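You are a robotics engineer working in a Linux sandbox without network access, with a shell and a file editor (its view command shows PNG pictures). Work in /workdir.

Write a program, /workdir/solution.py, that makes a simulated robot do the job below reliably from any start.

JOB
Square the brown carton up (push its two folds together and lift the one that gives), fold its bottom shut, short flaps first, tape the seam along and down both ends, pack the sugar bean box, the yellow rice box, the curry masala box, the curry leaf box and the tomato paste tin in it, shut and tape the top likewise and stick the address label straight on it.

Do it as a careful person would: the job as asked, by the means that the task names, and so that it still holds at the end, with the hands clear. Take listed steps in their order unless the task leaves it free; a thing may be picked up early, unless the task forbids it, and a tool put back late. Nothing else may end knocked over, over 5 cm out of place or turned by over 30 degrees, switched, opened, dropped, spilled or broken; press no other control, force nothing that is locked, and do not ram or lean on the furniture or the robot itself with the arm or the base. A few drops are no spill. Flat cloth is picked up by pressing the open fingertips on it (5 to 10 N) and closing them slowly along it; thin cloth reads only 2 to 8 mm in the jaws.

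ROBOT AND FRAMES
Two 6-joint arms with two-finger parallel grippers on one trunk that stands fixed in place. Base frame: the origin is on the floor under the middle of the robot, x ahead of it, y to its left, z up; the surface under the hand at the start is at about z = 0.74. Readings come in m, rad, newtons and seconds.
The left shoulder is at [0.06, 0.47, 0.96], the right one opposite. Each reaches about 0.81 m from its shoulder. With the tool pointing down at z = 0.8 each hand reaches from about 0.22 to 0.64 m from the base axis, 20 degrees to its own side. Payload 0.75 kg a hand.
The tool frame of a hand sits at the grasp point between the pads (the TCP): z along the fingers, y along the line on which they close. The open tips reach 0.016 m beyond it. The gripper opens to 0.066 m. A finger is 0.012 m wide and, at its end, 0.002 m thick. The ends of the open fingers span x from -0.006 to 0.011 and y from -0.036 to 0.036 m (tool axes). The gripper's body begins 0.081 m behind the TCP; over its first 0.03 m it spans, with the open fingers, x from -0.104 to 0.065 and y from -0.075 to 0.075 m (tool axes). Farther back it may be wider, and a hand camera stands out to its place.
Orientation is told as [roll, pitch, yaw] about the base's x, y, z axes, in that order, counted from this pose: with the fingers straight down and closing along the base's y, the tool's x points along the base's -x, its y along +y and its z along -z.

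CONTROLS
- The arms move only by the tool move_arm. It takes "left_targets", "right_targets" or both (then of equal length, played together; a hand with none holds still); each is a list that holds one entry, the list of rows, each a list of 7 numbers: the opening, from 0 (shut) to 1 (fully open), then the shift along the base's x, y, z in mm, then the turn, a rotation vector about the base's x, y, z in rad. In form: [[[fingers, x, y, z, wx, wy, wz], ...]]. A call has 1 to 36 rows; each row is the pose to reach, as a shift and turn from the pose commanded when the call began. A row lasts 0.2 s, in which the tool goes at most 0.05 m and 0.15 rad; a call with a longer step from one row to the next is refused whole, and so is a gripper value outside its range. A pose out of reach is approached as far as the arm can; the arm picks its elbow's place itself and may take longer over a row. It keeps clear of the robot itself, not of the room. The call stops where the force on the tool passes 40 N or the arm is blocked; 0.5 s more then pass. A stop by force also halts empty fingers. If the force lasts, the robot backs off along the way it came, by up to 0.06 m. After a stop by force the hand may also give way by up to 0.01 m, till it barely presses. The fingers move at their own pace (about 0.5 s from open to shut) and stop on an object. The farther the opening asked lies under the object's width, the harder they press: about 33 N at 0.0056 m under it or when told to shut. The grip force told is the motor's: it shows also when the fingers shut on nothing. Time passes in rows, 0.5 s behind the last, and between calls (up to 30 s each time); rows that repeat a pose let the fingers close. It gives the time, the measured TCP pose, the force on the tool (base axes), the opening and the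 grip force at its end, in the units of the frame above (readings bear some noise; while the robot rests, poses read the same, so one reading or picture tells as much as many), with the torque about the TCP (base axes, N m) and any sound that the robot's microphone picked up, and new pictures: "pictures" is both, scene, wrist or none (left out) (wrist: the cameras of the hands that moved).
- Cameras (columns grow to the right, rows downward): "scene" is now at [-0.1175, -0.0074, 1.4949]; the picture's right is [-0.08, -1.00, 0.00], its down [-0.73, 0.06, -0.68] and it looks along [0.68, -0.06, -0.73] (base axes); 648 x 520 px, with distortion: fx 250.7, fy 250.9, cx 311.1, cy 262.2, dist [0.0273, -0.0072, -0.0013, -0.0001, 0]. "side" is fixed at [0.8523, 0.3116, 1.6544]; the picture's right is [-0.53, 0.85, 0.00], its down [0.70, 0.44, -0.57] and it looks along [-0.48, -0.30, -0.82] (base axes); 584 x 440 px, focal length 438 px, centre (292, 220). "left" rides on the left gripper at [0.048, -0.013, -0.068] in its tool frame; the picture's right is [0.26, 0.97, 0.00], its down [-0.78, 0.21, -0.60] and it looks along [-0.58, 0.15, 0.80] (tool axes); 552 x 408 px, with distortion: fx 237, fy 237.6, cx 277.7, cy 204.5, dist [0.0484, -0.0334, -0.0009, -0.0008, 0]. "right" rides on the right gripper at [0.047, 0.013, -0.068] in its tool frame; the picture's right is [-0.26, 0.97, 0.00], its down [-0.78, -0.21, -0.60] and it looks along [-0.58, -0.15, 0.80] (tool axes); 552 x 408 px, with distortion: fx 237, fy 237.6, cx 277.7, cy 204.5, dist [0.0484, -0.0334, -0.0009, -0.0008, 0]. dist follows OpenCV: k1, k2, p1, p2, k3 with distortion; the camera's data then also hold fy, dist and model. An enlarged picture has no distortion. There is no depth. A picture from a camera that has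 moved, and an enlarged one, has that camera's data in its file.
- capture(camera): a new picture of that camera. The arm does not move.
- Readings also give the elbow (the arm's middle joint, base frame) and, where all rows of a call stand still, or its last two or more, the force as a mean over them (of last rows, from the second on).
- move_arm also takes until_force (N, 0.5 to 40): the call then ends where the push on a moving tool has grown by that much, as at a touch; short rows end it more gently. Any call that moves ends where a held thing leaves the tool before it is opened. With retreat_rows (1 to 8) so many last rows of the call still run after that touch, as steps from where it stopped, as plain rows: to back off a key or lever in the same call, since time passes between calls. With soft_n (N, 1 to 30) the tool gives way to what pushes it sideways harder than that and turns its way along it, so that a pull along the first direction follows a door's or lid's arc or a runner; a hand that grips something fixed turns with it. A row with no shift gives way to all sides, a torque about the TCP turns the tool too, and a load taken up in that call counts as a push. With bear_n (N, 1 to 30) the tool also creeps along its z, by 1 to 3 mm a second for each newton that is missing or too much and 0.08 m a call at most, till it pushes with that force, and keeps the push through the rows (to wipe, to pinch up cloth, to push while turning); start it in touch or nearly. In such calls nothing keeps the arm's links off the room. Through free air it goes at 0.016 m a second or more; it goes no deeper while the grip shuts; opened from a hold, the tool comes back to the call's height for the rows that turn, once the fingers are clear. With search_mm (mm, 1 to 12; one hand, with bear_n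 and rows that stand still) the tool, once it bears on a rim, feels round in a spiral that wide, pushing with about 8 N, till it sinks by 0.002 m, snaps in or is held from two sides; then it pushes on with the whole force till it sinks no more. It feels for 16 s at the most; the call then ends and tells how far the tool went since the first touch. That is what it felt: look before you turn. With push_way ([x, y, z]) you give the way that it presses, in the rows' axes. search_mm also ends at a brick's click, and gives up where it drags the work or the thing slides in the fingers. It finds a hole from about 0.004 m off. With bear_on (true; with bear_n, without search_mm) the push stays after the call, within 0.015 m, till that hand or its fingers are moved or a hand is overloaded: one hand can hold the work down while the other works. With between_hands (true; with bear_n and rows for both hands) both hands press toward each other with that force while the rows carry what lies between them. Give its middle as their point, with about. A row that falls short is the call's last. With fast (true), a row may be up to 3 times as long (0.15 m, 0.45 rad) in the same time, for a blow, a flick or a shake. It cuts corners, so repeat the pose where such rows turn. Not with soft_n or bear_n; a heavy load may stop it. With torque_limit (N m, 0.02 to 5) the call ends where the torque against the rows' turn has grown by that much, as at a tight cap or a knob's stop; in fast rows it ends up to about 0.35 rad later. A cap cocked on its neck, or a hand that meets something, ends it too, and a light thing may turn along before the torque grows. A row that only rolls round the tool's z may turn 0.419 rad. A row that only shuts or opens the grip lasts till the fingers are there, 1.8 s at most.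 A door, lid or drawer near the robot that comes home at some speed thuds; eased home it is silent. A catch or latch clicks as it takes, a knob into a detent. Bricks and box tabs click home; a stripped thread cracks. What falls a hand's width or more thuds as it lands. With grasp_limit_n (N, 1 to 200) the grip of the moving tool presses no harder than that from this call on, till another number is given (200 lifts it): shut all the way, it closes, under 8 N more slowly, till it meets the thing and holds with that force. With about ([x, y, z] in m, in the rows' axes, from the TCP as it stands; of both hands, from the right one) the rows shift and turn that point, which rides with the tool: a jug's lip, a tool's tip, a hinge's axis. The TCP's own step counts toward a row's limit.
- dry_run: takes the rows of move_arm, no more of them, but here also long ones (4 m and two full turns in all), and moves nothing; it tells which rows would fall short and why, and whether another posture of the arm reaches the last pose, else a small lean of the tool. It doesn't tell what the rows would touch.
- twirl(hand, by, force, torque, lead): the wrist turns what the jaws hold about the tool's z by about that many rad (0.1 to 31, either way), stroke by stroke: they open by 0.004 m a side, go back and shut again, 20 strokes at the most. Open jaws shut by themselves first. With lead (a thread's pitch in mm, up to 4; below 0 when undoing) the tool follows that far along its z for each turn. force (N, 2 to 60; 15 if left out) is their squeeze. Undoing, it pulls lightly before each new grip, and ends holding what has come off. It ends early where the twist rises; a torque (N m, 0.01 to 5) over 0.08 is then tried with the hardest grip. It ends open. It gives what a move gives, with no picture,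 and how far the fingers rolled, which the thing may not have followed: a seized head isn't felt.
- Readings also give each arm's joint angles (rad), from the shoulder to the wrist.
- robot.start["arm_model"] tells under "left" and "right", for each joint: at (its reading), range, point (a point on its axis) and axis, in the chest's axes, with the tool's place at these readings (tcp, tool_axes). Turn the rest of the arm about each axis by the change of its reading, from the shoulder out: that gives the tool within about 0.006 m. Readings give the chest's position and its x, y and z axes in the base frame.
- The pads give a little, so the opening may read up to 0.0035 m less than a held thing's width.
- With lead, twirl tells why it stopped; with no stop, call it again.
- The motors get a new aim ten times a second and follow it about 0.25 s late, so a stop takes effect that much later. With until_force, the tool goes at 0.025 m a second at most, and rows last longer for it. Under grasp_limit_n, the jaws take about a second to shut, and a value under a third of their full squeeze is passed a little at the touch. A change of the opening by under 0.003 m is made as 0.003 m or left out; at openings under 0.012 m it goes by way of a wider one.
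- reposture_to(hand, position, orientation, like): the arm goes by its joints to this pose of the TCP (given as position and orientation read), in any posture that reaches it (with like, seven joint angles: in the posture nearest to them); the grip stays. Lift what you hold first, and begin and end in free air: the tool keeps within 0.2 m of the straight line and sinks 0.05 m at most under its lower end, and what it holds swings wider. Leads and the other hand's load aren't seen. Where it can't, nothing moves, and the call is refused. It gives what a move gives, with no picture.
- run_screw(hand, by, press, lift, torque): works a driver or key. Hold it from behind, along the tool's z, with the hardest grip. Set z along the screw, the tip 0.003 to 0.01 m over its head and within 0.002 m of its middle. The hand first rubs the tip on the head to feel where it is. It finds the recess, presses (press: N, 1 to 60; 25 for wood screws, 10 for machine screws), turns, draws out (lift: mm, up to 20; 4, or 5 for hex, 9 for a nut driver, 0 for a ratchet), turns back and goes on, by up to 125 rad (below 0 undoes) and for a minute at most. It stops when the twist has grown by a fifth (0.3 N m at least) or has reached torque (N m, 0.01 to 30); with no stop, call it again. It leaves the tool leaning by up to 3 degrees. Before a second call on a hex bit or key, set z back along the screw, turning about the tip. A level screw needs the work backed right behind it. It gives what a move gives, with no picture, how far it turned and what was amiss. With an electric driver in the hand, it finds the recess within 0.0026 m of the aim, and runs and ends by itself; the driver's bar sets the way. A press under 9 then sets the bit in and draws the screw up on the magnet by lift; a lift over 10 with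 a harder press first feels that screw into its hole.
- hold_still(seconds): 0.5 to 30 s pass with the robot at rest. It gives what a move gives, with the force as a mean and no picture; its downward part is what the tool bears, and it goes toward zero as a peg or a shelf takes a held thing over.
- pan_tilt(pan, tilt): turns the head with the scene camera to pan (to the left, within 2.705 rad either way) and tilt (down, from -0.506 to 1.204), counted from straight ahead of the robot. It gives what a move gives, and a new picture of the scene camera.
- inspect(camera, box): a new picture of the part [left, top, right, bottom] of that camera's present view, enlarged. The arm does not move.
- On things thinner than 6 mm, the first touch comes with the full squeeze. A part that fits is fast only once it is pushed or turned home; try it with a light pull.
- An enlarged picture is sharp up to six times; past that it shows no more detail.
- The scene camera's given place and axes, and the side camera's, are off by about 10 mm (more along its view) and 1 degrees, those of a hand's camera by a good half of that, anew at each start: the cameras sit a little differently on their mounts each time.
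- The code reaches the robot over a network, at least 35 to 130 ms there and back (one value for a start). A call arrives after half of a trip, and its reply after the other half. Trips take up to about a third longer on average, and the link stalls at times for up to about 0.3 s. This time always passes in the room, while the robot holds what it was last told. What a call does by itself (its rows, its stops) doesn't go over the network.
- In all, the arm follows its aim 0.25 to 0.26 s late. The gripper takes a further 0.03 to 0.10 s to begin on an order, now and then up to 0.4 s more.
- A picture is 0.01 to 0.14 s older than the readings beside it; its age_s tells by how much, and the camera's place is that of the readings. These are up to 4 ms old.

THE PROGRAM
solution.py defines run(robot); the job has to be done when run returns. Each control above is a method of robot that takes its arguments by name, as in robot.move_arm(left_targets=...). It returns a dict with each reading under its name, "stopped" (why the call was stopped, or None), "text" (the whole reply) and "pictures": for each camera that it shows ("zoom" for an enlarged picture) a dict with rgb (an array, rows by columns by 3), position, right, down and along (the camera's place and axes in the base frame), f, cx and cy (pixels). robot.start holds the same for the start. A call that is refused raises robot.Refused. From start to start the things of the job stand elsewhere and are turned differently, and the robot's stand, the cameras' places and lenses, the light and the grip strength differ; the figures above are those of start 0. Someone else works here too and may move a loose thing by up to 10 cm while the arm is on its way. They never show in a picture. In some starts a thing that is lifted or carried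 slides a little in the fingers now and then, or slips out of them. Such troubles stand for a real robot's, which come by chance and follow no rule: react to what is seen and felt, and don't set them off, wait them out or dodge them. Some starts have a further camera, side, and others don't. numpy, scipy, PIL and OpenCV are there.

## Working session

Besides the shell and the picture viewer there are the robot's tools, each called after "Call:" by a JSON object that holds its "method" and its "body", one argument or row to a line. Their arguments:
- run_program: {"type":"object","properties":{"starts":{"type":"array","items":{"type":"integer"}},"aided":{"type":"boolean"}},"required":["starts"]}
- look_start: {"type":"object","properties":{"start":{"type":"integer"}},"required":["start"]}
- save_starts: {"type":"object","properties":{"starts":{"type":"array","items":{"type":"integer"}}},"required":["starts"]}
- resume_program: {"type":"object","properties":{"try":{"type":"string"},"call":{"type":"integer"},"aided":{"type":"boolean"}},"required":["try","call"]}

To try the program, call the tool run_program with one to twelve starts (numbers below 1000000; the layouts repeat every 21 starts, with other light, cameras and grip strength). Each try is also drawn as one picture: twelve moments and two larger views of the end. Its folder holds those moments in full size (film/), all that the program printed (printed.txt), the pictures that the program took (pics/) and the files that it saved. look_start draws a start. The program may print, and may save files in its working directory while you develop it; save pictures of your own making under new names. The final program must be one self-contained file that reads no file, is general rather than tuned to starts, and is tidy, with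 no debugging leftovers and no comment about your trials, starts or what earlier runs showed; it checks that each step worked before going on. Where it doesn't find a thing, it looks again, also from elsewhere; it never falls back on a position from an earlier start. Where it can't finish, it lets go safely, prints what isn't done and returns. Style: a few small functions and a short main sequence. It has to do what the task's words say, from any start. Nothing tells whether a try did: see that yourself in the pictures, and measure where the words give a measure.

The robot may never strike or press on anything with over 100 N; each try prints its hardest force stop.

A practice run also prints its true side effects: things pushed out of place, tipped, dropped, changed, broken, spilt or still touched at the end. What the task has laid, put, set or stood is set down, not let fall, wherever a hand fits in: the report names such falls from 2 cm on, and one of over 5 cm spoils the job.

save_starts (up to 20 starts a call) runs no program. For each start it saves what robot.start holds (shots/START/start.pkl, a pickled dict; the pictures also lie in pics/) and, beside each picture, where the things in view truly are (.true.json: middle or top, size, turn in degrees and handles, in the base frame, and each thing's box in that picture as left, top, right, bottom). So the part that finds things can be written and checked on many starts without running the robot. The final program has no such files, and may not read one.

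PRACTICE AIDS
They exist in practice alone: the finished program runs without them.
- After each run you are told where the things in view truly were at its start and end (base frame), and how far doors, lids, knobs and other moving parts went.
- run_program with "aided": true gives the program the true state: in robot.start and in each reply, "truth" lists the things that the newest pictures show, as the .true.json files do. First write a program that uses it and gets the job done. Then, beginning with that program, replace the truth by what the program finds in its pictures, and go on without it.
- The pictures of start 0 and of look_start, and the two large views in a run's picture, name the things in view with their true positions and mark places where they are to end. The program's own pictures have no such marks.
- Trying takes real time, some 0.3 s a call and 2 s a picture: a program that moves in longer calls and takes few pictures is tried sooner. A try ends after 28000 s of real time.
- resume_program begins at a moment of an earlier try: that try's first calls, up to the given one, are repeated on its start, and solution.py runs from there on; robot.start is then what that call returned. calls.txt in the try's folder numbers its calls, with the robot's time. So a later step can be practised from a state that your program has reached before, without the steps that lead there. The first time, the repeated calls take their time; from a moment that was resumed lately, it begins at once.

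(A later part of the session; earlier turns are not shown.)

Call:
{"method": "resume_program", "body": {
  "try": "092_start93",
  "call": 419,
  "aided": true
}}

```text
start 93: the program ran to its end; ended at 739 s after 30 calls; force stops 0; side effects: pk carton right top is still touched; picture: runs/093_start93/film.png
truly, at the start (base frame, m): brown carton middle [0.499, 0.017, 0.742], turned -96.0 degrees; sugar bean box middle [0.403, 0.212, 0.761], turned 164.0 degrees; brown carton inside top [0.455, 0.022, 0.828], turned -96.0 degrees; yellow rice box middle [0.307, 0.378, 0.761], turned 59.0 degrees; curry masala box middle [0.444, 0.353, 0.755], turned -50.0 degrees; curry leaf box middle [0.578, 0.324, 0.754], turned 99.0 degrees; tomato paste tin middle [0.314, -0.283, 0.759], turned -123.0 degrees; address label middle [0.688, 0.211, 0.815], turned -108.0 degrees; brown carton back bottom flap middle [0.387, -0.141, 0.752], turned to 0.0 degrees (shut 90.0, open 0.0); brown carton front bottom flap middle [0.406, 0.028, 0.742], turned to 0.0 degrees (shut 90.0, open 0.0); brown carton back wall middle [0.481, -0.151, 0.752], turned to 178.0 degrees (shut 90.0, open 0.0); brown carton left bottom flap middle [0.414, 0.062, 0.749], turned to 0.0 degrees (shut 90.0, open 0.0); brown carton left wall middle [0.503, 0.052, 0.749], turned to 2.0 degrees (shut 90.0, open 0.0); brown carton back top flap middle [0.574, -0.162, 0.752], turned to 0.0 degrees (shut 90.0, open 0.0); red tape gun middle [0.425, -0.352, 0.769], turned 12.0 degrees; brown carton front top flap middle [0.593, 0.007, 0.742], turned to 0.0 degrees (shut 90.0, open 0.0)
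truly, at the end (base frame, m): brown carton middle [0.356, -0.105, 0.792], turned 159.0 degrees; sugar bean box middle [0.312, 0.009, 0.768], turned 68.0 degrees; brown carton inside top [0.387, -0.024, 0.748], turned 159.0 degrees; yellow rice box middle [0.385, -0.026, 0.765], turned 69.0 degrees; curry masala box middle [0.314, 0.003, 0.804], turned -110.0 degrees; curry leaf box middle [0.387, 0.005, 0.8], turned -110.0 degrees; tomato paste tin middle [0.36, -0.067, 0.805], turned -54.0 degrees; address label middle [0.688, 0.211, 0.815], turned -108.0 degrees; brown carton right top flap middle [0.311, 0.006, 0.828], turned to 105.0 degrees (shut 90.0, open 0.0); brown carton left top flap middle [0.46, -0.053, 0.849], turned to 76.6 degrees (shut 90.0, open 0.0); brown carton right wall middle [0.272, 0.02, 0.792], turned to 88.7 degrees (shut 90.0, open 0.0); brown carton right bottom flap middle [0.312, 0.005, 0.745], turned to 89.8 degrees (shut 90.0, open 0.0); brown carton back wall middle [0.415, 0.058, 0.792], turned to 91.3 degrees (shut 90.0, open 0.0); brown carton back top flap middle [0.423, 0.081, 0.879], turned to -33.7 degrees (shut 90.0, open 0.0); brown carton back bottom flap middle [0.399, 0.018, 0.742], turned to 90.1 degrees (shut 90.0, open 0.0); brown carton left wall middle [0.499, -0.067, 0.792], turned to 88.7 degrees (shut 90.0, open 0.0)
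truly, parts that move: brown carton back bottom flap turns from 90 (shut) to 0 (open) degrees: 0 at the start, -1.5 to 90.4 on the way, 90.1 at the end; brown carton front bottom flap turns from 90 (shut) to 0 (open) degrees: 0 at the start, -1.4 to 90.3 on the way, 90.2 at the end; brown carton back wall turns from 90 (shut) to 0 (open) degrees: 178 at the start, 45 to 178 on the way, 91.3 at the end; brown carton left bottom flap turns from 90 (shut) to 0 (open) degrees: 0 at the start, -0.7 to 142.4 on the way, 89.9 at the end; brown carton left wall turns from 90 (shut) to 0 (open) degrees: 2 at the start, 2 to 135 on the way, 88.7 at the end; brown carton back top flap turns from 90 (shut) to 0 (open) degrees: 0 at the start, -63 to 2.3 on the way, -33.7 at the end; brown carton front top flap turns from 90 (shut) to 0 (open) degrees: 0 at the start, -64.1 to 5.7 on the way, -35.4 at the end; brown carton left top flap turns from 90 (shut) to 0 (open) degrees: 0 at the start, 0 to 147.9 on the way, 76.6 at the end
```

```bash
cd /workdir && tail -32 runs/093_start93/log.txt | cut -c1-150; ls runs/093_start93/pics | tail -12; python3 mont.py 093 '*_zoom,*_right,*_side' 4 400
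```

```text
[428]  l p[0.329 0.029 0.861] dp[ 3 -1  6] dR[-0.6 -0.5 -0.2] f[ 2 -2  6] w0.0 q[ 1.   0.5  1.6  0.   0.8 -0.9]
[428]  r p[ 0.454 -0.031  0.86 ] dp[-1  5  4] dR[ 0.7 -0.4  0.6] f[-3  0  4] w0.0 q[ 0.9  0.9  0.8 -0.2  1.3  1.3]
[431] 135 l p[0.329 0.028 0.843] dp[ 3 -2 12] dR[-1.1 -0.7 -0. ] f[-1  2 18] w0.0 q[ 1.   0.5  1.6  0.   0.7 -0.9]
[431] 135 r p[ 0.462 -0.037  0.825] dp[-4  3 -1] dR[0.1 0.4 0.3] f[ 6 11  0] w0.0 q[ 0.9  1.   0.8 -0.2  1.3  1.3]
[431]  ktf=-34 kw=91 lbf=90 ltf=129 lw=89 rbf=90 rtf=105 rw=89 ([0.356, -0.105, 0.792], 159.0, 90)
[432] 109 l p[0.329 0.028 0.843] dp[ 3 -2 12] dR[-1.1 -0.8  0. ] f[-2  2 18] w0.0 q[ 1.   0.5  1.6  0.   0.7 -0.9]
[432] 109 r p[ 0.454 -0.035  0.843] dp[-4  2 -1] dR[0.  0.3 0.1] f[ 8 10  0] w0.0 q[ 0.9  0.9  0.8 -0.2  1.3  1.3]
[432]  ktf=-34 kw=91 lbf=90 ltf=106 lw=89 rbf=90 rtf=105 rw=89 ([0.356, -0.105, 0.792], 159.0, 90)
[433] 95 l p[0.329 0.028 0.843] dp[ 3 -2 12] dR[-1.1 -0.8  0. ] f[ 0  2 18] w0.0 q[ 1.   0.5  1.6  0.   0.7 -0.9]
[433] 95 r p[ 0.453 -0.034  0.855] dp[-2  1  0] dR[ 0.2  0.1 -0.3] f[ 0 -1 -4] w0.0 q[ 0.9  0.9  0.8 -0.2  1.3  1.3]
[433]  ktf=-34 kw=91 lbf=90 ltf=96 lw=89 rbf=90 rtf=105 rw=89 ([0.356, -0.105, 0.792], 159.0, 90)
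[434] 83 l p[0.329 0.028 0.843] dp[ 3 -2 12] dR[-1.1 -0.8  0. ] f[-2  2 18] w0.0 q[ 1.   0.5  1.6  0.   0.7 -0.9]
[434] 83 r p[ 0.449 -0.035  0.863] dp[ 0 -2 -3] dR[-0.2  0.1 -0.4] f[ 7 10 -2] w0.0 q[ 0.9  0.9  0.8 -0.3  1.4  1.3]
[437]  ktf=-34 kw=91 lbf=90 ltf=88 lw=89 rbf=90 rtf=105 rw=89 ([0.356, -0.105, 0.792], 159.0, 90)
[438] 75 l p[0.329 0.028 0.843] dp[ 3 -2 12] dR[-1.2 -0.8 -0.2] f[-3  3 18] w0.0 q[ 1.   0.5  1.6  0.   0.7 -0.9]
[438] 75 r p[ 0.448 -0.039  0.866] dp[ 1 -6 -9] dR[-1.3  0.6 -0.6] f[ 0 -3 -6] w0.0 q[ 0.9  0.9  0.8 -0.3  1.4  1.3]
[438]  ktf=-34 kw=91 lbf=90 ltf=86 lw=89 rbf=90 rtf=105 rw=89 ([0.356, -0.105, 0.792], 159.0, 90)
[439] 68 l p[0.329 0.028 0.843] dp[ 3 -2 12] dR[-1.2 -0.9 -0.2] f[-2  4 17] w0.0 q[ 1.   0.5  1.6  0.   0.7 -0.9]
[439] 68 r p[ 0.45  -0.039  0.868] dp[  4  -7 -14] dR[-1.5  0.6 -0.5] f[  3   0 -10] w0.0 q[ 0.9  0.9  0.8 -0.3  1.4  1.3]
[442]  ktf=-34 kw=91 lbf=90 ltf=83 lw=89 rbf=90 rtf=105 rw=89 ([0.356, -0.105, 0.792], 159.0, 90)
[443] 60 l p[0.329 0.028 0.843] dp[ 3 -3 12] dR[-1.3 -0.9 -0.1] f[ 0  0 12] w0.0 q[ 1.   0.5  1.6  0.   0.7 -0.9]
[443] 60 r p[ 0.454 -0.04   0.884] dp[ 7 -8 -8] dR[-1.2  0.2 -0.7] f[ 2 -2 -5] w0.0 q[ 0.9  0.9  0.8 -0.3  1.4  1.3]
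[443]  kbf=90 ktf=-34 kw=91 ltf=77 lw=89 rbf=90 rtf=105 rw=89 ([0.356, -0.105, 0.792], 159.0, 90)
[444] 50 l p[0.329 0.028 0.843] dp[ 3 -3 12] dR[-1.3 -0.9 -0.1] f[ 2 -1 13] w0.0 q[ 1.   0.5  1.6  0.   0.7 -0.9]
[444] 50 r p[ 0.455 -0.037  0.901] dp[ 3 -3 -2] dR[-0.1  0.  -0.1] f[ 0 -1 -3] w0.0 q[ 0.9  0.9  0.8 -0.3  1.4  1.3]
[447]  kbf=90 ktf=-34 kw=91 ltf=77 lw=89 rbf=90 rtf=105 rw=89 ([0.356, -0.105, 0.792], 159.0, 90)
[448] 40 l p[0.329 0.028 0.843] dp[ 3 -3 12] dR[-1.3 -0.9 -0.1] f[ 0 -1 13] w0.0 q[ 1.   0.5  1.6  0.   0.7 -0.9]
[448] 40 r p[ 0.46  -0.039  0.908] dp[ 1 -1 -3] dR[-0.2  0.3  0.2] f[ 8 11  1] w0.0 q[ 0.9  0.8  0.8 -0.3  1.4  1.3]
[448]  kbf=90 ktf=-34 kw=91 ltf=77 lw=89 rbf=90 rtf=105 rw=89 ([0.356, -0.105, 0.792], 159.0, 90)
[449] 30 l p[0.329 0.028 0.843] dp[ 3 -3 12] dR[-1.3 -0.9 -0.1] f[ 0  0 14] w0.0 q[ 1.   0.5  1.6  0.   0.7 -0.9]
[449] 30 r p[ 0.47  -0.044  0.914] dp[ 0 -1 -4] dR[-0.3  0.  -0. ] f[ 8 10  1] w0.0 q[ 0.9  0.7  0.9 -0.2  1.2  1.3]
[449]  kbf=90 ktf=-34 kw=91 ltf=77 lw=89 rbf=90 rtf=105 rw=89 ([0.356, -0.105, 0.792], 159.0, 90)
491_zoom.json
491_zoom.png
492_right.json
492_right.png
493_side.json
493_side.png
496_zoom.json
496_zoom.png
497_right.json
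497_right.png
498_side.json
498_side.png
/workdir/runs/093_start93 10
```

View /workdir/tmp/m.png

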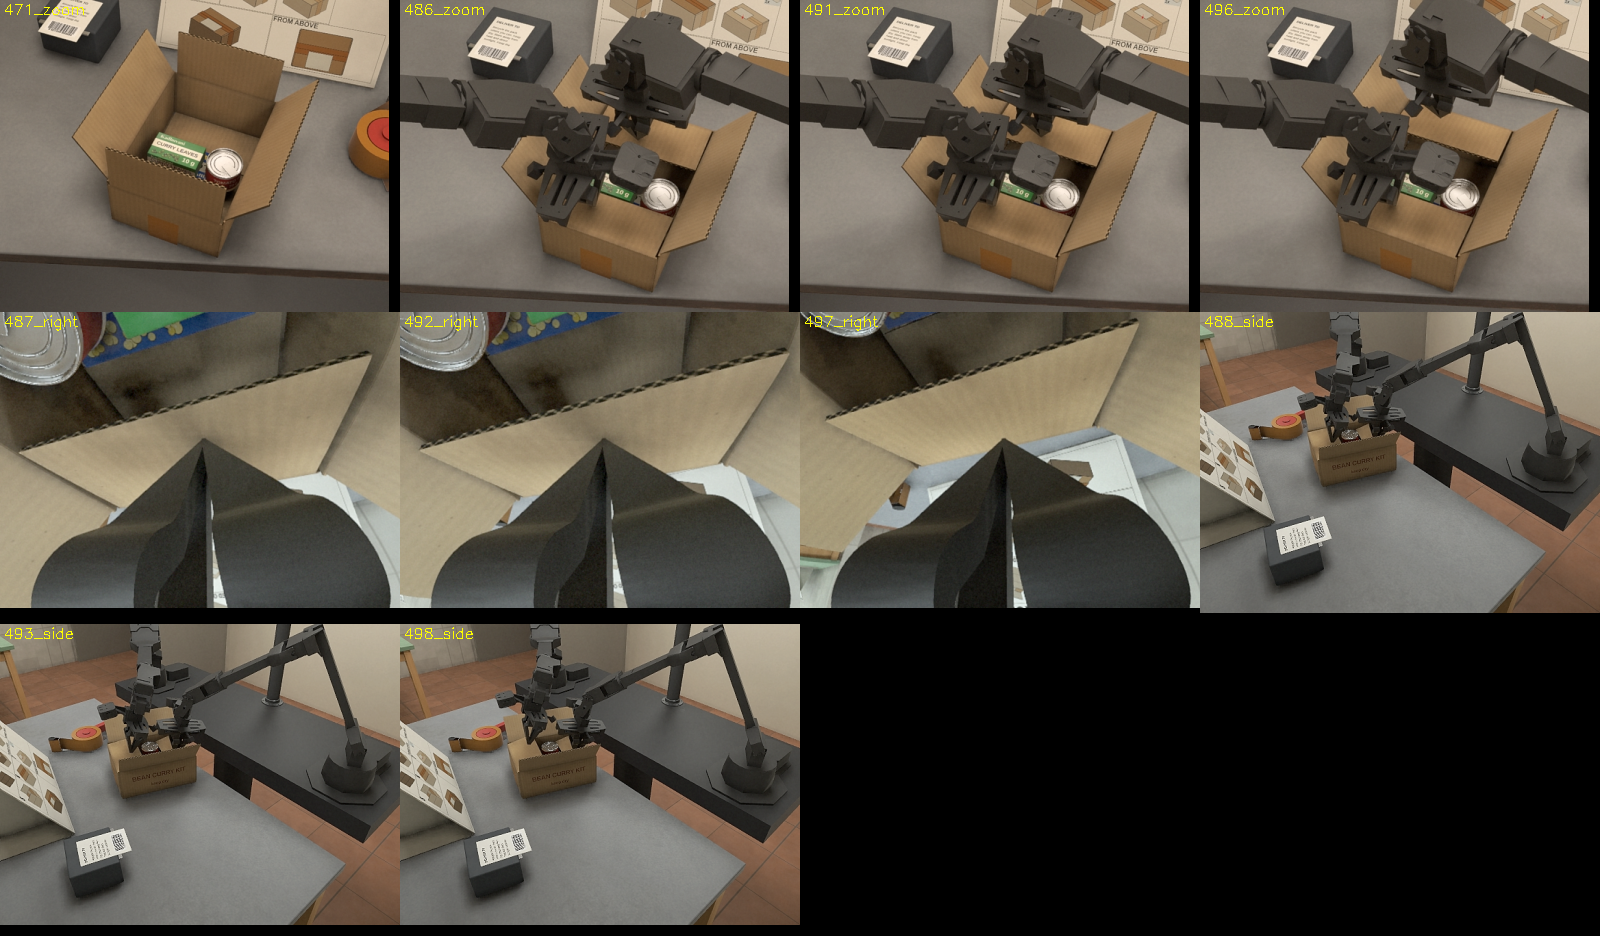

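```bash
cd /workdir && cat src/e_tape.py
```

```text
# ---------------------------------------------------------------- taping

ROLLER = vec(0.232, -0.036, 0.003)
GUN_WIDTH = 0.022
CARRY = vec(0.2, -0.45, 2.3, 0, 0.5, -2.6)

# Places of the roller: along the seam, above it, the handle's lean, and a shift and cant that offset the arm's sideways give.
BEFORE_WALL = (-0.016, -0.04, 3)
ON_FAR_WALL = [(0.016, up, 3, 0.004) for up in (-0.04, -0.012)]
ON_SEAM = [(along, -0.011, lean, -0.006, cant) for along, lean, cant in ((0.08, 10, 3.3), (0.16, 15, 3.3), (0.24, 25, 2.5))]
ROUND_NEAR_EDGE = [(0.256, -0.002, 25), (0.27, -0.004, 30), (0.274, -0.008, 45), (0.266, -0.016, 58), (0.248, -0.016, 58)]
ON_NEAR_WALL = [(0.226, -0.018, 58), (0.226, -0.035, 58), (0.226, -0.058, 57),
                (0.228, -0.058, 50), (0.231, -0.058, 44), (0.234, -0.058, 38), (0.238, -0.058, 32)]
OFF_WALL = [(0.29, -0.045, 35), (0.31, 0.03, 50)]


class Held:
    """A thing in a hand, with its origin and axes in the tool's."""

    def tool_pose(self, origin, axes):
        R = axes @ self.axes.T
        return origin - R @ self.origin, R


class Gun(Held):
    """The tape gun, for the right hand. Its axes: along the handle, towards the roll, and up as it lies."""

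    def __init__(self, rig, eyes):
        self.rig, self.eyes, self.arm = rig, eyes, rig.right
        self.pose = self.home = self.side = None
        self.touched = False

    def seek(self):
        """Find the gun; its home is where someone else last put it."""
        last = vec(0.42, -0.36, TABLE) if self.pose is None else on_table([0.06 * X], self.pose)[0]
        pose, self.side = self.eyes.seek('tape gun', find_gun, 0.3, [last], PLACES[::-1])
        if self.home is None or (not self.touched and moved(self.pose, pose, 0.05) > 0.025):
            self.home = pose
        self.pose, self.touched = pose, False
        log('gun lies', pose, self.side, 'home', self.home); self.rig.thing('gun')  #D

    @staticmethod
    def roomy(pose):
        """The pose, moved ahead if the leaning hand would have no room between the gun and the robot's stand."""
        return pose + (0.335 - pose[0]) * heading(pose[2]) if pose[0] < 0.32 else pose

    def lead_by_handle(self, way, speed):
        """Pinch the handle from above at the first pose of a way, either way round, follow the way and let go."""
        rig, arm = self.rig, self.arm
        ways = [[(p, R @ about_z(about)) for p, R in [(way[0][0] - 0.06 * way[0][1][:, 2], way[0][1])] + way] for about in (0, np.pi)]
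        way = max(ways, key=lambda way: min(arm.posture(way)[1], 0.2))
        rig.reach(arm, way, 0.8, height=1.03)
        self.touched = True
        rig.pinch({arm: way[1:2]}, GUN_WIDTH)
        rig.move({arm: way[2:]}, speed=speed, spin=0.5)
        rig.show('led', arm); rig.snap(); rig.thing('gun')  #D
        let_go(rig, arm)
        self.seek()

    def turn_over(self, goal):
        """Lift the gun by its handle's end till it hangs, turn it, and tip it over its roller to lie hub up, heading for the goal."""
        def hand(at, yaw, lean=0):
            return at, about_z(yaw) @ rot(Y, -lean) @ DOWN

        arm, length, start = self.arm, 0.283, on_table([vec(-0.04, 0, GUN_LEVEL)], self.pose)[0]
        end = on_table([vec((0.28 - goal[0]) / np.cos(goal[2]), 0, GUN_LEVEL + 0.004)], goal)[0]
        half_turn, high = np.pi * (self.side < 0), TABLE + length + 0.05
        arc = [hand(end + length * ((1 - np.cos(a)) * heading(goal[2]) + (np.sin(a) - 0.1 * np.sin(a) ** 4) * Z), goal[2], 25 * np.sin(a))
               for a in np.radians(np.linspace(90, 0, 10))]
        lifted, middle = (arm.within(vec(*at[:2], high), 0.45) for at in (start, (start + arc[0][0]) / 2))
        stretch = np.arcsin(min(norm(start - arm.within(start, 0.55)) / 0.2, 0.7)) * np.cross(arm.outward(start), Z)
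        spin = wrap(goal[2] + half_turn - self.pose[2])
        self.lead_by_handle([(start, turn(stretch) @ hand(start, self.pose[2])[1]), hand(lifted, self.pose[2])]
                            + [hand(middle, self.pose[2] + t * spin) for t in (0.25, 0.5, 0.75, 1)]
                            + [(p, R @ about_z(half_turn)) for p, R in [(vec(*arc[0][0][:2], high), arc[0][1])] + arc], 0.07)

    def bring(self, goal):
        """Get the lying gun to a pose, hub up."""
        if self.side < 0 or abs(wrap(goal[2] - self.pose[2])) > 0.7 or norm((self.pose - self.arm.shoulder)[:2]) > 0.56:
            self.turn_over(goal)
        if self.side > 0 and moved(self.pose, goal, 0.05) > 0.015:
            self.lead_by_handle([(vec(*pose[:2], TABLE + GUN_LEVEL), about_z(pose[2]) @ DOWN) for pose in (self.pose, goal)], 0.04)
        if self.side < 0 or moved(self.pose, goal, 0.05) > 0.025:
            raise Failed('the tape gun did not get to its place')

    def bring_home(self):
        self.seek()
        self.bring(self.home)

    def upright(self, box, along, up, lean, across=0.0, cant=0.0):
        """The tool pose for a place of the roller, counted from the far end of the seam."""
        axes = rot(box.m, cant) @ rot(box.w, -lean) @ np.column_stack([-Z, -box.m, -box.w])
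        return self.tool_pose(box.at(along - 0.122, across, up + 0.0025) - axes @ ROLLER, axes)

    def roller(self, p, R):
        return p + R @ (self.origin + self.axes @ ROLLER)

    def lag(self, way):
        arm = self.arm
        return (self.roller(arm.aim_p, arm.aim_R) - self.roller(arm.p, arm.R)) @ way

    def lying(self, pose):
        """The hand's pose on the lying gun, and a posture above it from which the wrist can turn the gun upright."""
        origin, axes = vec(*pose[:2], TABLE + GUN_LEVEL), about_z(pose[2])
        for tilt in (0, 3, -3, 6, -6, 9, -9, 12, -12):
            p, R = self.tool_pose(origin, rot(axes[:, 0], tilt) @ axes)
            q, margin = self.arm.posture([(p + 0.05 * Z, R), (p, R)], lambda q: q[3] + q[5] < 0)
            if margin > 0.07:
                return p, R, q
        raise Failed('the tape gun is out of reach')

    def take(self):
        """Grip the handle leaning, so that it comes to rest against the palm."""
        rig, arm = self.rig, self.arm
        self.seek()
        self.bring(self.roomy(self.home))
        self.axes = tool(rot(Y, -44) @ -Z, -Y).T
        self.origin = self.axes @ vec(-0.04, 0, 0.006)
        p, R, q = self.lying(self.pose)
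        rig.go(arm, grip=0.8)
        rig.assume(arm, CARRY)
        rig.assume(arm, q)
        rig.go(arm, p, R, speed=0.08, free=True)
        seen, support = track_gun(self.eyes.scene(vec(*self.pose[:2], TABLE) + 0.06 * heading(self.pose[2]), 0.2), self.pose)
        log('gun at hand', self.pose, seen, round(support, 2)); rig.thing('gun')  #D
        if support < 0.3 or moved(self.pose, seen, 0.05) > 0.015:
            raise Failed('the tape gun has been moved')
        self.touched = True
        rig.pinch({arm: [(p, R)]}, GUN_WIDTH)
        arm.load = (4.0, self.origin + self.axes @ vec(0.11, 0.005, 0))
        rig.shift(arm, 0.05 * Z, speed=0.06)
        rig.sweep(arm, CARRY)
        self.origin, self.axes = rot(Y, -5) @ self.origin, rot(Y, -5) @ self.axes
        if not arm.holds(GUN_WIDTH):
            raise Failed('the tape gun slipped')

    def measure(self):
        """See how the gun has settled in the fingers; gives how much of its outline was found."""
        arm = self.arm

        def held(x):
            return turn(x[3:]) @ self.origin + x[:3], turn(x[3:]) @ self.axes

        def shape(x):
            origin, axes = held(x)
            return [arm.p + (origin + part @ axes.T) @ arm.R.T for part in GUN_RED]

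        view = self.eyes.scene(np.concatenate(shape(np.zeros(6))).mean(0), 0.2)
        x, support = fit([view], [view.colour(*RED, value=0.15)], shape, np.zeros(6), vec(0.004, 0.002, 0.004, 0.01, 0.1, 0.01),
                         (0.025, 0.012, 0.006, 0.004))
        dbg_gun(self, view, shape(x), held(x), x, support)  #D
        self.origin, self.axes = held(x)
        return support

    def put_down(self):
        rig, arm = self.rig, self.arm
        p, R, q = self.lying(self.roomy(self.home))
        rig.sweep(arm, CARRY)
        rig.sweep(arm, q)
        rig.go(arm, p + 0.012 * Z, speed=0.06, free=True)
        rig.settle(arm)
        with contextlib.suppress(Failed):
            rig.go(arm, p - 0.003 * Z, speed=0.03)
            arm.load = NO_LOAD
            rig.go(arm, p)
        arm.load = NO_LOAD
        rig.snap(); rig.thing('gun'); rig.show('down', arm)  #D
        rig.go(arm, grip=0.8, hold=2)
        rig.shift(arm, 0.06 * Z, speed=0.08)
        rig.park(arm)


def roll(gun, box, points, into=0 * X, press=0.0):
    """Take the roller through points, pressing into a face so that the hand is held back by at least so much."""
    rig, arm, deeper = gun.rig, gun.arm, 0.0

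    def to(point):
        p, R = gun.upright(box, *point)
        rig.go(arm, p + deeper * into, R, speed=0.04, spin=0.4, hold=1)
        dbg_roll(gun, box, point)  #D
        if norm(gun.lag(np.eye(3))) > 0.04:
            raise Failed('the roller is stuck')

    to(points[0])
    missing = press - gun.lag(into)
    if missing > 0.018:
        raise Failed('the roller does not bear on the carton')
    if missing > 0.001:
        deeper = min(missing + 0.001, 0.01)
        to(points[0])
    for point in points[1:]:
        to(point)


def climb_edge(gun, box):
    """Roll from where the far wall is felt onto the seam; the soft arm may hang low, so go higher until the roller is over the edge."""
    wall = (gun.roller(gun.arm.p, gun.arm.R) - box.at(-0.122)) @ box.m
    roll(gun, box, [(wall + 0.014, 0.001, 5)])
    for up in (0.007, 0.012, 0.017, 0.022):
        roll(gun, box, [(wall + 0.019, up, 8)])
        if up - gun.lag(Z) > 0.007 and gun.lag(box.m) < 0.006:
            return roll(gun, box, [(wall + 0.03, *ON_SEAM[0][1:]), ON_SEAM[0]], -Z, 0.017)
    raise Failed('the roller did not get over the edge')


def start_tape(rig, box, gun):
    """Roll the tape up the far wall and onto the seam, while the left hand holds the flaps."""
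    p, R = gun.upright(box, -0.034, -0.04, 3)
    rig.sweep(gun.arm, joints_for(gun.arm.side, vec(p[0] - 0.05, p[1] - 0.17, max(p[2] + 0.04, 1.08)), R))
    gun.measure()
    rig.go(gun.arm, *gun.upright(box, -0.034, -0.04, 3), speed=0.1, free=True)
    rig.settle(gun.arm)
    if gun.measure() < 0.3:
        raise Failed('the tape gun does not sit right in the hand')
    rig.sounds = ''
    roll(gun, box, [BEFORE_WALL])
    roll(gun, box, ON_FAR_WALL, box.m, 0.021)
    climb_edge(gun, box)
    if 'rip' not in rig.sounds or 'snap' in rig.sounds:
        raise Failed('the tape did not take hold')


def finish_tape(rig, box, gun):
    """Roll the tape along the seam and down the near wall and cut it; the left hand makes way and pins the carton."""
    left = rig.left
    pin, R = by_tip(box.at(-0.03, 0.058, 0.0025), facing(-Z - 0.4 * box.w - 0.1 * box.m, box.m, box.w), 0)
    rig.shift(left, 0.05 * Z, speed=0.06)
    rig.shift(left, 0.2 * box.w + 0.04 * Z)
    rig.glide(left, pin + 0.06 * Z + 0.17 * box.w + 0.08 * box.m, R)
    roll(gun, box, ON_SEAM, -Z, 0.017)
    rig.go(left, pin + 0.03 * Z, free=True)
    rig.go(left, pin - 0.016 * Z, speed=0.05)
    roll(gun, box, ROUND_NEAR_EDGE)
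    torn = 'snap' in rig.sounds
    roll(gun, box, ON_NEAR_WALL, -box.m, 0.016)
    roll(gun, box, OFF_WALL)
    if torn:
        raise Failed('the tape tore')


def leave_seam(rig, box, gun):
    """Lift both hands off the carton and bring the gun round to its side."""
    left, right = rig.arms
    roller = gun.roller(right.p, right.R) - box.at(-LENGTH / 2)
    behind_wall = roller @ box.m < 0 and roller[2] < 0
    off = -0.15 * box.w - (0.02 + right.lag(box.m)) * box.m if behind_wall else np.clip(0.09 - roller[2], 0, 0.09) * Z
    rig.move({left: [(left.aim_p + 0.095 * Z,)], right: [(right.aim_p + off,)]}, speed=0.08)
    rig.park(left)
    rig.go(right, vec(0.36, -0.28, 1.17), gun.upright(box, 0, 0, 3)[1])


def tape_shows(view, box, end):
    """Whether the wall at one end of the seam (1 near, -1 far) has the tape's stronger colour well down."""
    def saturation(down, *across):
        points = [box.at(end * (LENGTH + CARD) / 2, side * a, -down) for a in across for side in (1, -1)]
        return np.median(sample(view.saturation, view.project(vec(*points))))

    log('tape', end, [round(float(saturation(d, 0.004, 0.012) - saturation(d, 0.05, 0.06)), 2) for d in (0.005, 0.015, 0.025, 0.035, 0.045, 0.055, 0.065)]); dbg_wall(view, box, end)  #D
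    return all(saturation(down, 0.004, 0.012) > saturation(down, 0.05, 0.06) + 0.06 for down in (0.015, 0.03))


def check_tape(job, shape):
    job.see(shape, (90, 90), (90, 55))
    box = Box(job.carton, RIMS[shape])
    dbg_tape(job, shape)  #D
    view = job.eyes.scene(box.top, 0.2)
    log('shut', round(float(box.lightness(view, 0)), 2))  #D
    if box.lightness(view, 0) < 1:
        raise Failed('the tape does not hold the flaps')
    far = job.eyes.glance(job.rig.right, box.at(-LENGTH / 2, 0, -0.025), 0.6 * box.m + 0.3 * box.w - 0.8 * Z, 0.2)
    if not tape_shows(view, box, 1) & tape_shows(far, box, -1):
        raise Failed('the tape does not run down both ends')


def tape_shut(job, shape):
    """Tape the seam that faces up."""
    rig, gun = job.rig, job.gun
    if rig.parked(rig.left):
        fold_long(job, shape)
    box = Box(job.carton, RIMS[shape])
    dbg_still(job, shape)  #D
    rig.retry(gun.take, rig.right)
    try:
        start_tape(rig, box, gun)
        finish_tape(rig, box, gun)
    finally:
        with contextlib.suppress(Failed):
            leave_seam(rig, box, gun)
        for _ in range(3):
            if rig.right.holds(GUN_WIDTH):
                with contextlib.suppress(Failed):
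                    gun.put_down()
        rig.withdraw()
    check_tape(job, shape)
```

```bash
cd /workdir && grep -B7 -A4 -E '^\[(240|508)\]  STOP' runs/092_start89/log.txt | cut -c1-150; echo; grep -B9 -A5 -E '^\[105\]  STOP' runs/092_start97/log.txt | cut -c1-150; echo;  grep -E '^\[[0-9]+\] .*(bf|tf)=' runs/092_start90/log.txt | tail -22 | cut -c1-150
```

```text
  228 (0.231, -0.058, 44.0) [ 8. -0.  2.] [ 9.  7. -3.]  [-1.   1.3  0.6]
  229 (0.234, -0.058, 38.0) [10.  1.  3.] [ 8.  2. -3.]  [-1.3  1.4  0.6]
  230 (0.238, -0.058, 32.0) [9. 4. 6.] [ 4.  1. -4.]  [-1.6  1.5  0.4]
  231 (0.29, -0.045, 35.0) [-0. -3.  0.] [-3. -7. -6.]  [ 0.   0.3 -0.1]
[232]  text: ['heard: snap']
  232 (0.31, 0.03, 50.0) [-1. -2.  2.] [-6. -7. -7.]  [-0.3  0.1 -0.1]
[232] slack left 0.038
[240]  STOP stopped in row 3 (right hand): the force on the tool passed its limit at 40 N (the readings are from after the stop); the commande
[240] gun [[0.429, -0.396, 0.776], 24.0, 12]
[240] down r p[ 0.388 -0.429  0.765] dp[0 0 0] dR[0. 0. 0.] f[0 0 6] w0.0216 q[-0.2  0.5  2.6 -0.9 -0.9 -2.9]
see upturned [ 0.381  -0.0551] [159.2  90.   59.6] 1.5 
[244]  fbf=90 ftf=1 kbf=90 kw=92 lbf=90 rbf=94 rw=88 ([0.35, -0.137, 0.876], -22.0, 90)
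--
  495 (0.234, -0.058, 38.0) [9. 4. 0.] [ 8.  7. -4.]  [-1.1  1.1  0.4]
  496 (0.238, -0.058, 32.0) [9. 4. 3.] [ 7.  7. -3.]  [-1.   1.2  0.6]
  497 (0.29, -0.045, 35.0) [ 0. -1. -3.] [-4. -7. -5.]  [ 0.1  0.1 -0.1]
[498]  text: ['heard: snap']
  498 (0.31, 0.03, 50.0) [ 2. -1. -4.] [-5. -8. -6.]  [-0.2  0.3 -0.2]
[498] slack left 0.038
[498] slack right 0.027
[508]  STOP stopped in row 3 (right hand): the force on the tool passed its limit at 40 N (the readings are from after the stop); the commande
[508] gun [[0.428, -0.396, 0.775], 23.0, 11]
[508] down r p[ 0.387 -0.428  0.765] dp[0 0 0] dR[0. 0. 0.] f[0 0 4] w0.0221 q[-0.2  0.5  2.6 -0.9 -0.9 -2.9]
[510] REFUSED reposture_to it found no way there; nothing moved
see closing [ 0.382  -0.0271] [157.6  89.8  84.7] 1.81 

-0.0007 0.0001 [ 0.0019  0.0001 -0.0004] [ 0.5 -0.4  9.9] [-4.4 -1.2  2.4]
-0.0007 0.0002 [ 0.0019  0.0001 -0.0005] [ 0.7 -0.7  9. ] [-4.  -1.4  2.1]
-0.0007 0.0003 [ 0.0019  0.0001 -0.0005] [ 0.2 -1.1  9.5] [-4.3 -1.7  1.4]
-0.0004 0.0019 [ 0.0016  0.0001 -0.001 ] [ 1.8 -0.7  8.6] [-2.6 -4.   2.4]
0.0019 0.005 [-0.0007  0.0001 -0.0011] [ 1.3  4.3 12.4] [-4.2 -8.1  3.3]
0.0042 0.0088 [-0.0023  0.0001 -0.002 ] [-1.  11.  14.4] [ -4.6 -12.7   4.3]
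0.0095 0.0118 [-0.0052  0.     -0.0029] [-4.1 17.4  9.7] [ -4.5 -18.3   3.9]
0.0148 0.0166 [-0.0053  0.     -0.0045] [-4.5 26.1 14. ] [ -4.9 -23.8   2.4]
0.0197 0.0192 [-0.0049  0.0002 -0.005 ] [-10.3  32.3  20.3] [ -5.  -26.1   2.5]
[105]  STOP stopped in row 4 (left hand): the force on the tool passed its limit at 45 N (the readings are from after the stop); the commanded
[105] TROUBLE stopped in row 4 (left hand): the force on the tool passed its limit at 45 N (the readings are from after the  attempt:1211 raise_fold:1
[105]  l p[0.371 0.109 0.755] dp[0 0 0] dR[0. 0. 0.] f[ 1 -2  0] w0.0 q[0.8 0.7 1.7 0.3 0.6 2.1]
[105]  r p[ 0.358 -0.326  0.764] dp[0 0 0] dR[0. 0. 0.] f[-1 -1  3] w0.0 q[0.3 0.4 2.2 0.5 0.5 1.4]
[106]  fbf=0 ftf=0 kbf=0 kw=178 lbf=0 ltf=0 lw=2 rbf=-0 ([0.383, -0.024, 0.745], -92.0, 2)
gun lies [ 0.4331 -0.4646  0.4834] 1 home [ 0.4331 -0.4645  0.483 ]

[298]  fbf=86 ftf=-64 kbf=86 ktf=-63 kw=91 lbf=90 ltf=0 lw=89 ([0.361, -0.113, 0.798], 159.0, 90)
[301]  fbf=86 ftf=-34 kbf=86 ktf=-36 kw=91 ltf=0 lw=89 rtf=0 ([0.362, -0.111, 0.797], 158.0, 89)
[305]  ftf=-34 ktf=-36 ltf=0 rtf=0 ([0.361, -0.113, 0.792], 158.0, 86)
[306]  ftf=-34 ktf=-36 ltf=0 rtf=0 ([0.361, -0.113, 0.792], 158.0, 86)
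[329]  ftf=-34 ktf=-36 ltf=-0 rtf=0 ([0.362, -0.113, 0.792], 158.0, 86)
[351]  ftf=-34 ktf=-36 ltf=-0 rtf=0 ([0.36, -0.112, 0.792], 158.0, 86)
[374]  ftf=-34 ktf=-36 ltf=-0 rtf=0 ([0.36, -0.112, 0.792], 158.0, 86)
[381]  ftf=-34 kbf=86 ktf=-36 kw=91 rbf=90 rtf=0 rw=89 ([0.36, -0.112, 0.792], 158.0, 86)
[386]  ftf=-34 ktf=-36 ltf=-0 rtf=0 ([0.36, -0.112, 0.792], 158.0, 86)
[406]  ftf=-34 ktf=-36 ltf=-0 rtf=0 ([0.36, -0.112, 0.792], 158.0, 86)
[427]  ftf=-34 ktf=-36 ltf=-0 rtf=0 ([0.36, -0.112, 0.792], 158.0, 86)
[434] held ktf=-36 kw=91 lbf=90 ltf=95 lw=89 rbf=90 rtf=95 rw=89 ([0.361, -0.11, 0.796], 158.0, 89)
[436] far ktf=-36 kw=91 lbf=90 ltf=155 lw=89 rbf=90 rtf=105 rw=89 ([0.361, -0.111, 0.795], 158.0, 88)
[441] held ftf=88 kbf=86 ktf=-36 kw=91 ltf=95 rbf=90 rtf=105 rw=89 ([0.362, -0.111, 0.797], 158.0, 90)
[442] right fbf=86 ftf=90 ktf=-36 kw=91 ltf=95 rbf=90 rtf=105 rw=89 ([0.362, -0.11, 0.798], 158.0, 91)
[448] held fbf=87 ftf=90 kbf=87 ktf=87 kw=91 ltf=95 lw=89 rtf=90 ([0.363, -0.11, 0.798], 157.0, 90)
[449] crease fbf=87 ftf=90 kbf=87 ktf=90 kw=91 ltf=95 lw=89 rtf=90 ([0.363, -0.11, 0.798], 157.0, 90)
[456] shut fbf=87 ftf=90 ktf=90 ltf=95 lw=89 rbf=90 rtf=90 rw=89 ([0.363, -0.111, 0.797], 157.0, 90)
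[459]  fbf=87 ftf=84 kbf=87 ktf=90 kw=91 ltf=95 rtf=90 rw=89 ([0.362, -0.113, 0.792], 157.0, 87)
[526]  ftf=90 ltf=95 lw=89 ([0.357, -0.118, 0.792], 154.0, 88)
[532]  ftf=90 ltf=95 lw=89 ([0.357, -0.118, 0.792], 154.0, 88)
[570]  ftf=90 ltf=95 lw=89 ([0.354, -0.119, 0.792], 153.0, 88)
```

```bash
cd /workdir && sed -n '/checkpoint.*short bottom/,/checkpoint.*clearing/p' runs/092_start90/log.txt | cut -c1-140 | grep -v slack; python3 mont.py 092_start90 './tape*.png,./wall*.png' 6 260
```

```text
checkpoint 155 folding the short bottom flaps 236 cpu 11
see upturned [ 0.3851 -0.0703] [161.   93.5  -1.1] 1.8 
[156]  fbf=-1 ftf=-0 kbf=-2 lbf=88 lw=88 rbf=95 rw=88 ([0.354, -0.15, 0.876], -20.0, 90)
[161] held fbf=87 ftf=2 kbf=81 kw=92 lbf=90 lw=88 rbf=95 rw=88 ([0.354, -0.153, 0.876], -20.0, 90)
[161]  l p[ 0.399 -0.031  0.951] dp[-2 -5 11] dR[-1.5 -0.1  0.4] f[  8 -10   5] w0.0 q[0.8 0.7 1.  0.7 1.1 1.8]
[161]  r p[ 0.372 -0.112  0.946] dp[2 2 6] dR[ 0.9 -0.6 -0.1] f[1 4 8] w0.0 q[0.7 0.1 2.  0.7 0.5 2.1]
[163] crease fbf=88 ftf=2 kbf=87 kw=92 lbf=90 lw=88 rbf=95 rw=88 ([0.354, -0.153, 0.876], -20.0, 90)
[163]  l p[ 0.398 -0.03   0.946] dp[-2 -4 10] dR[-1.6 -0.1  0. ] f[ 0 -4  7] w0.0 q[0.8 0.7 1.  0.7 1.1 1.8]
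[163]  r p[ 0.372 -0.112  0.946] dp[2 2 5] dR[ 0.8 -0.5 -0.2] f[1 5 7] w0.0 q[0.7 0.1 2.  0.7 0.5 2.1]
see upturned [ 0.3843 -0.0692] [161.3  87.6  54.7] 1.68 
[169]  fbf=53 ftf=1 kbf=53 lbf=89 lw=88 rbf=95 rtf=0 ([0.354, -0.15, 0.876], -20.0, 90)
[173] hold l p[ 0.304 -0.045  0.945] dp[ 0 -3 17] dR[-1.5 -1.3  0.2] f[-3 -3 20] w0.0651 q[ 1.2  0.6  1.  -0.2  1.3 -2.2]
still [-0.4 -1.3 -0.1] 0.5
[174]  fbf=90 ftf=2 kbf=90 kw=92 lbf=91 ltf=-0 lw=88 rbf=95 ([0.354, -0.151, 0.876], -20.0, 90)
gun lies [ 0.436  -0.5109  0.6167] 1 home [ 0.4363 -0.511   0.6167]
gun at hand [ 0.436  -0.5109  0.6167] [ 0.4357 -0.5103  0.6092] 0.85
[180] gun [[0.496, -0.447, 0.769], 36.0, 0]
[184] pinch r p[ 0.471 -0.487  0.765] dp[3 0 2] dR[ 0.2 -0.2  0.6] f[-1  0 -1] w0.0217 q[-0.3  0.5  2.2 -1.4 -0.6 -2.6]
[185]  STOP stopped in row 5 (right hand): the held thing left the tool; the commanded pose is now the measured one
[185] TROUBLE stopped in row 5 (right hand): the held thing left the tool; the commanded pose is now the measured one take:1542 shift:391
[185]  l p[ 0.304 -0.045  0.945] dp[ 0 -3 17] dR[-1.6 -1.5 -0. ] f[-3  3  6] w0.0654 q[ 1.2  0.6  1.  -0.3  1.3 -2.2]
[185]  r p[ 0.469 -0.488  0.818] dp[0 0 0] dR[0. 0. 0.] f[0 1 1] w0.0 q[-0.3  0.4  2.3 -1.6 -0.6 -2.3]
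[186]  fbf=89 ftf=2 kbf=90 kw=92 lbf=90 ltf=-0 lw=88 ([0.354, -0.152, 0.876], -20.0, 90)
gun lies [ 0.4343 -0.5226  0.6578] 1 home [ 0.4363 -0.511   0.6167]
gun at hand [ 0.4343 -0.5226  0.6578] [ 0.4343 -0.5222  0.6548] 0.86
[198] gun [[0.491, -0.456, 0.769], 38.0, 0]
[202] pinch r p[ 0.469 -0.499  0.765] dp[3 0 2] dR[ 0.3 -0.2  0.5] f[ 0  1 -2] w0.0217 q[-0.4  0.5  2.2 -1.5 -0.6 -2.6]
gun [-4.7 -0.   4.2] [-0.   4.5 -0. ] 0.36
gun [0.9 0.5 0.3] [0.1 0.4 0. ] 0.49
  211 (-0.016, -0.04, 3.0) [ 0. -0. -2.] [-9.  8. -1.]  [ 0.1  0.2 -0.4]
  212 (0.016, -0.04, 3.0, 0.004) [-22.  -4.  -0.] [-13.   7.  -1.] r [ 0.2 -2.8  0. ]
  213 (0.016, -0.012, 3.0, 0.004) [-21.  -2.   3.] [ 2. -8. -7.] r [-0.1 -2.8  0.2]
  215 (0.009, 0.001, 5.0) [-10.  -4.  -1.] [-3.  2. -8.]  [ 0.5 -1.   0. ]
  216 (0.014, 0.007, 8.0) [-12.  -5.   1.] [-9.  6. -0.]  [ 0.2 -1.5 -0.1]
  217 (0.014, 0.012, 8.0) [-6. -1.  6.] [ 2. -6. -7.]  [-0.3 -0.9 -0.3]
  218 (0.025, -0.011, 10.0, -0.006, 3.3) [-7. -1. 23.] [-5.  6.  6.] r [-2.5 -1.8 -0.1]
  219 (0.08, -0.011, 10.0, -0.006, 3.3) [-8. -1. 23.] [-5.  6.  8.] rr [-2.3 -2.  -0.1]
  224 (0.08, -0.011, 10.0, -0.006, 3.3) [-7. -2. 23.] [-3.  4.  4.]  [-2.3 -1.9 -0.1]
  225 (0.16, -0.011, 15.0, -0.006, 3.3) [-10.   0.  23.] [-2.  6.  7.] rr [-2.6 -2.   0.6]
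  226 (0.24, -0.011, 25.0, -0.006, 2.5) [-18.  -1.  21.] [-2. -0.  8.] rr [-1.4 -3.4  1.6]
  230 (0.256, -0.002, 25.0) [-2.  3.  9.] [ 1.  4. -2.] r [-1.4 -0.2 -0.4]
  231 (0.27, -0.004, 30.0) [-2. -1.  1.] [-3. -6. -7.]  [-0.1  0.2 -0.5]
  232 (0.274, -0.008, 45.0) [-1.  2.  5.] [-3. -6. -6.]  [-1.   0.2 -0.7]
  233 (0.266, -0.016, 58.0) [-1.  0.  2.] [-1. -1. -2.]  [-0.6  0.3 -0.3]
  234 (0.248, -0.016, 58.0) [2. 2. 0.] [ 6.  6. -5.]  [-0.9  0.5 -0.2]
  235 (0.226, -0.018, 58.0) [13.  4. -3.] [10.  6. -4.] r [-1.4  1.8  0.5]
  236 (0.226, -0.018, 58.0) [ 9.  4. -3.] [10.  5. -6.]  [-1.4  1.9  0.4]
  237 (0.226, -0.035, 58.0) [ 8.  4. -2.] [ 5. -1. -1.] r [-1.4  1.9  0. ]
  238 (0.226, -0.058, 57.0) [ 8.  5. -1.] [ 6. -1. -1.]  [-1.6  1.8  0.2]
  239 (0.228, -0.058, 50.0) [ 5.  3. -3.] [ 7.  5. -6.]  [-1.4  1.5 -0.4]
[240]  text: ['heard: snap']
  240 (0.231, -0.058, 44.0) [3. 4. 1.] [ 3.  1. -8.]  [-1.2  1.3 -0.3]
  241 (0.234, -0.058, 38.0) [4. 7. 5.] [ 4.  2. -6.]  [-1.5  1.1  0. ]
  242 (0.238, -0.058, 32.0) [6. 9. 7.] [ 5.  3. -5.]  [-1.8  1.1  0.1]
  243 (0.29, -0.045, 35.0) [0. 3. 5.] [-3. -6. -5.]  [-1.   0.3 -0.8]
  244 (0.31, 0.03, 50.0) [-1.  1.  4.] [-4. -6. -6.]  [-0.8  0.1 -0.8]
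[254] gun [[0.495, -0.447, 0.77], 35.0, 1]
[254] down r p[ 0.468 -0.489  0.767] dp[ 0 -1 -2] dR[-0.1  0.1  0.4] f[ 4 -1 -7] w0.0217 q[-0.3  0.5  2.2 -1.4 -0.6 -2.6]
see upturned [ 0.3901 -0.075 ] [162.9  84.   89.4] 1.69 
[258]  fbf=86 ftf=1 kbf=86 lbf=90 lw=89 rbf=95 rtf=0 ([0.363, -0.158, 0.876], -17.0, 90)
shut 1.86
tape 1 [0.36, 0.34, 0.32, 0.3, 0.29, 0.29, -0.0]
tape -1 [0.29, 0.27, 0.27, 0.25, 0.06, 0.0, 0.0]
checkpoint 263 shutting and taping the bottom 431 cpu 14
gun lies [ 0.4347 -0.5114  0.607 ] 1 home [ 0.4363 -0.511   0.6167]
[264] gun [[0.495, -0.448, 0.769], 35.0, 0]
checkpoint 264 clearing the tape gun away 431 cpu 14
/workdir/runs/092_start90 7
```

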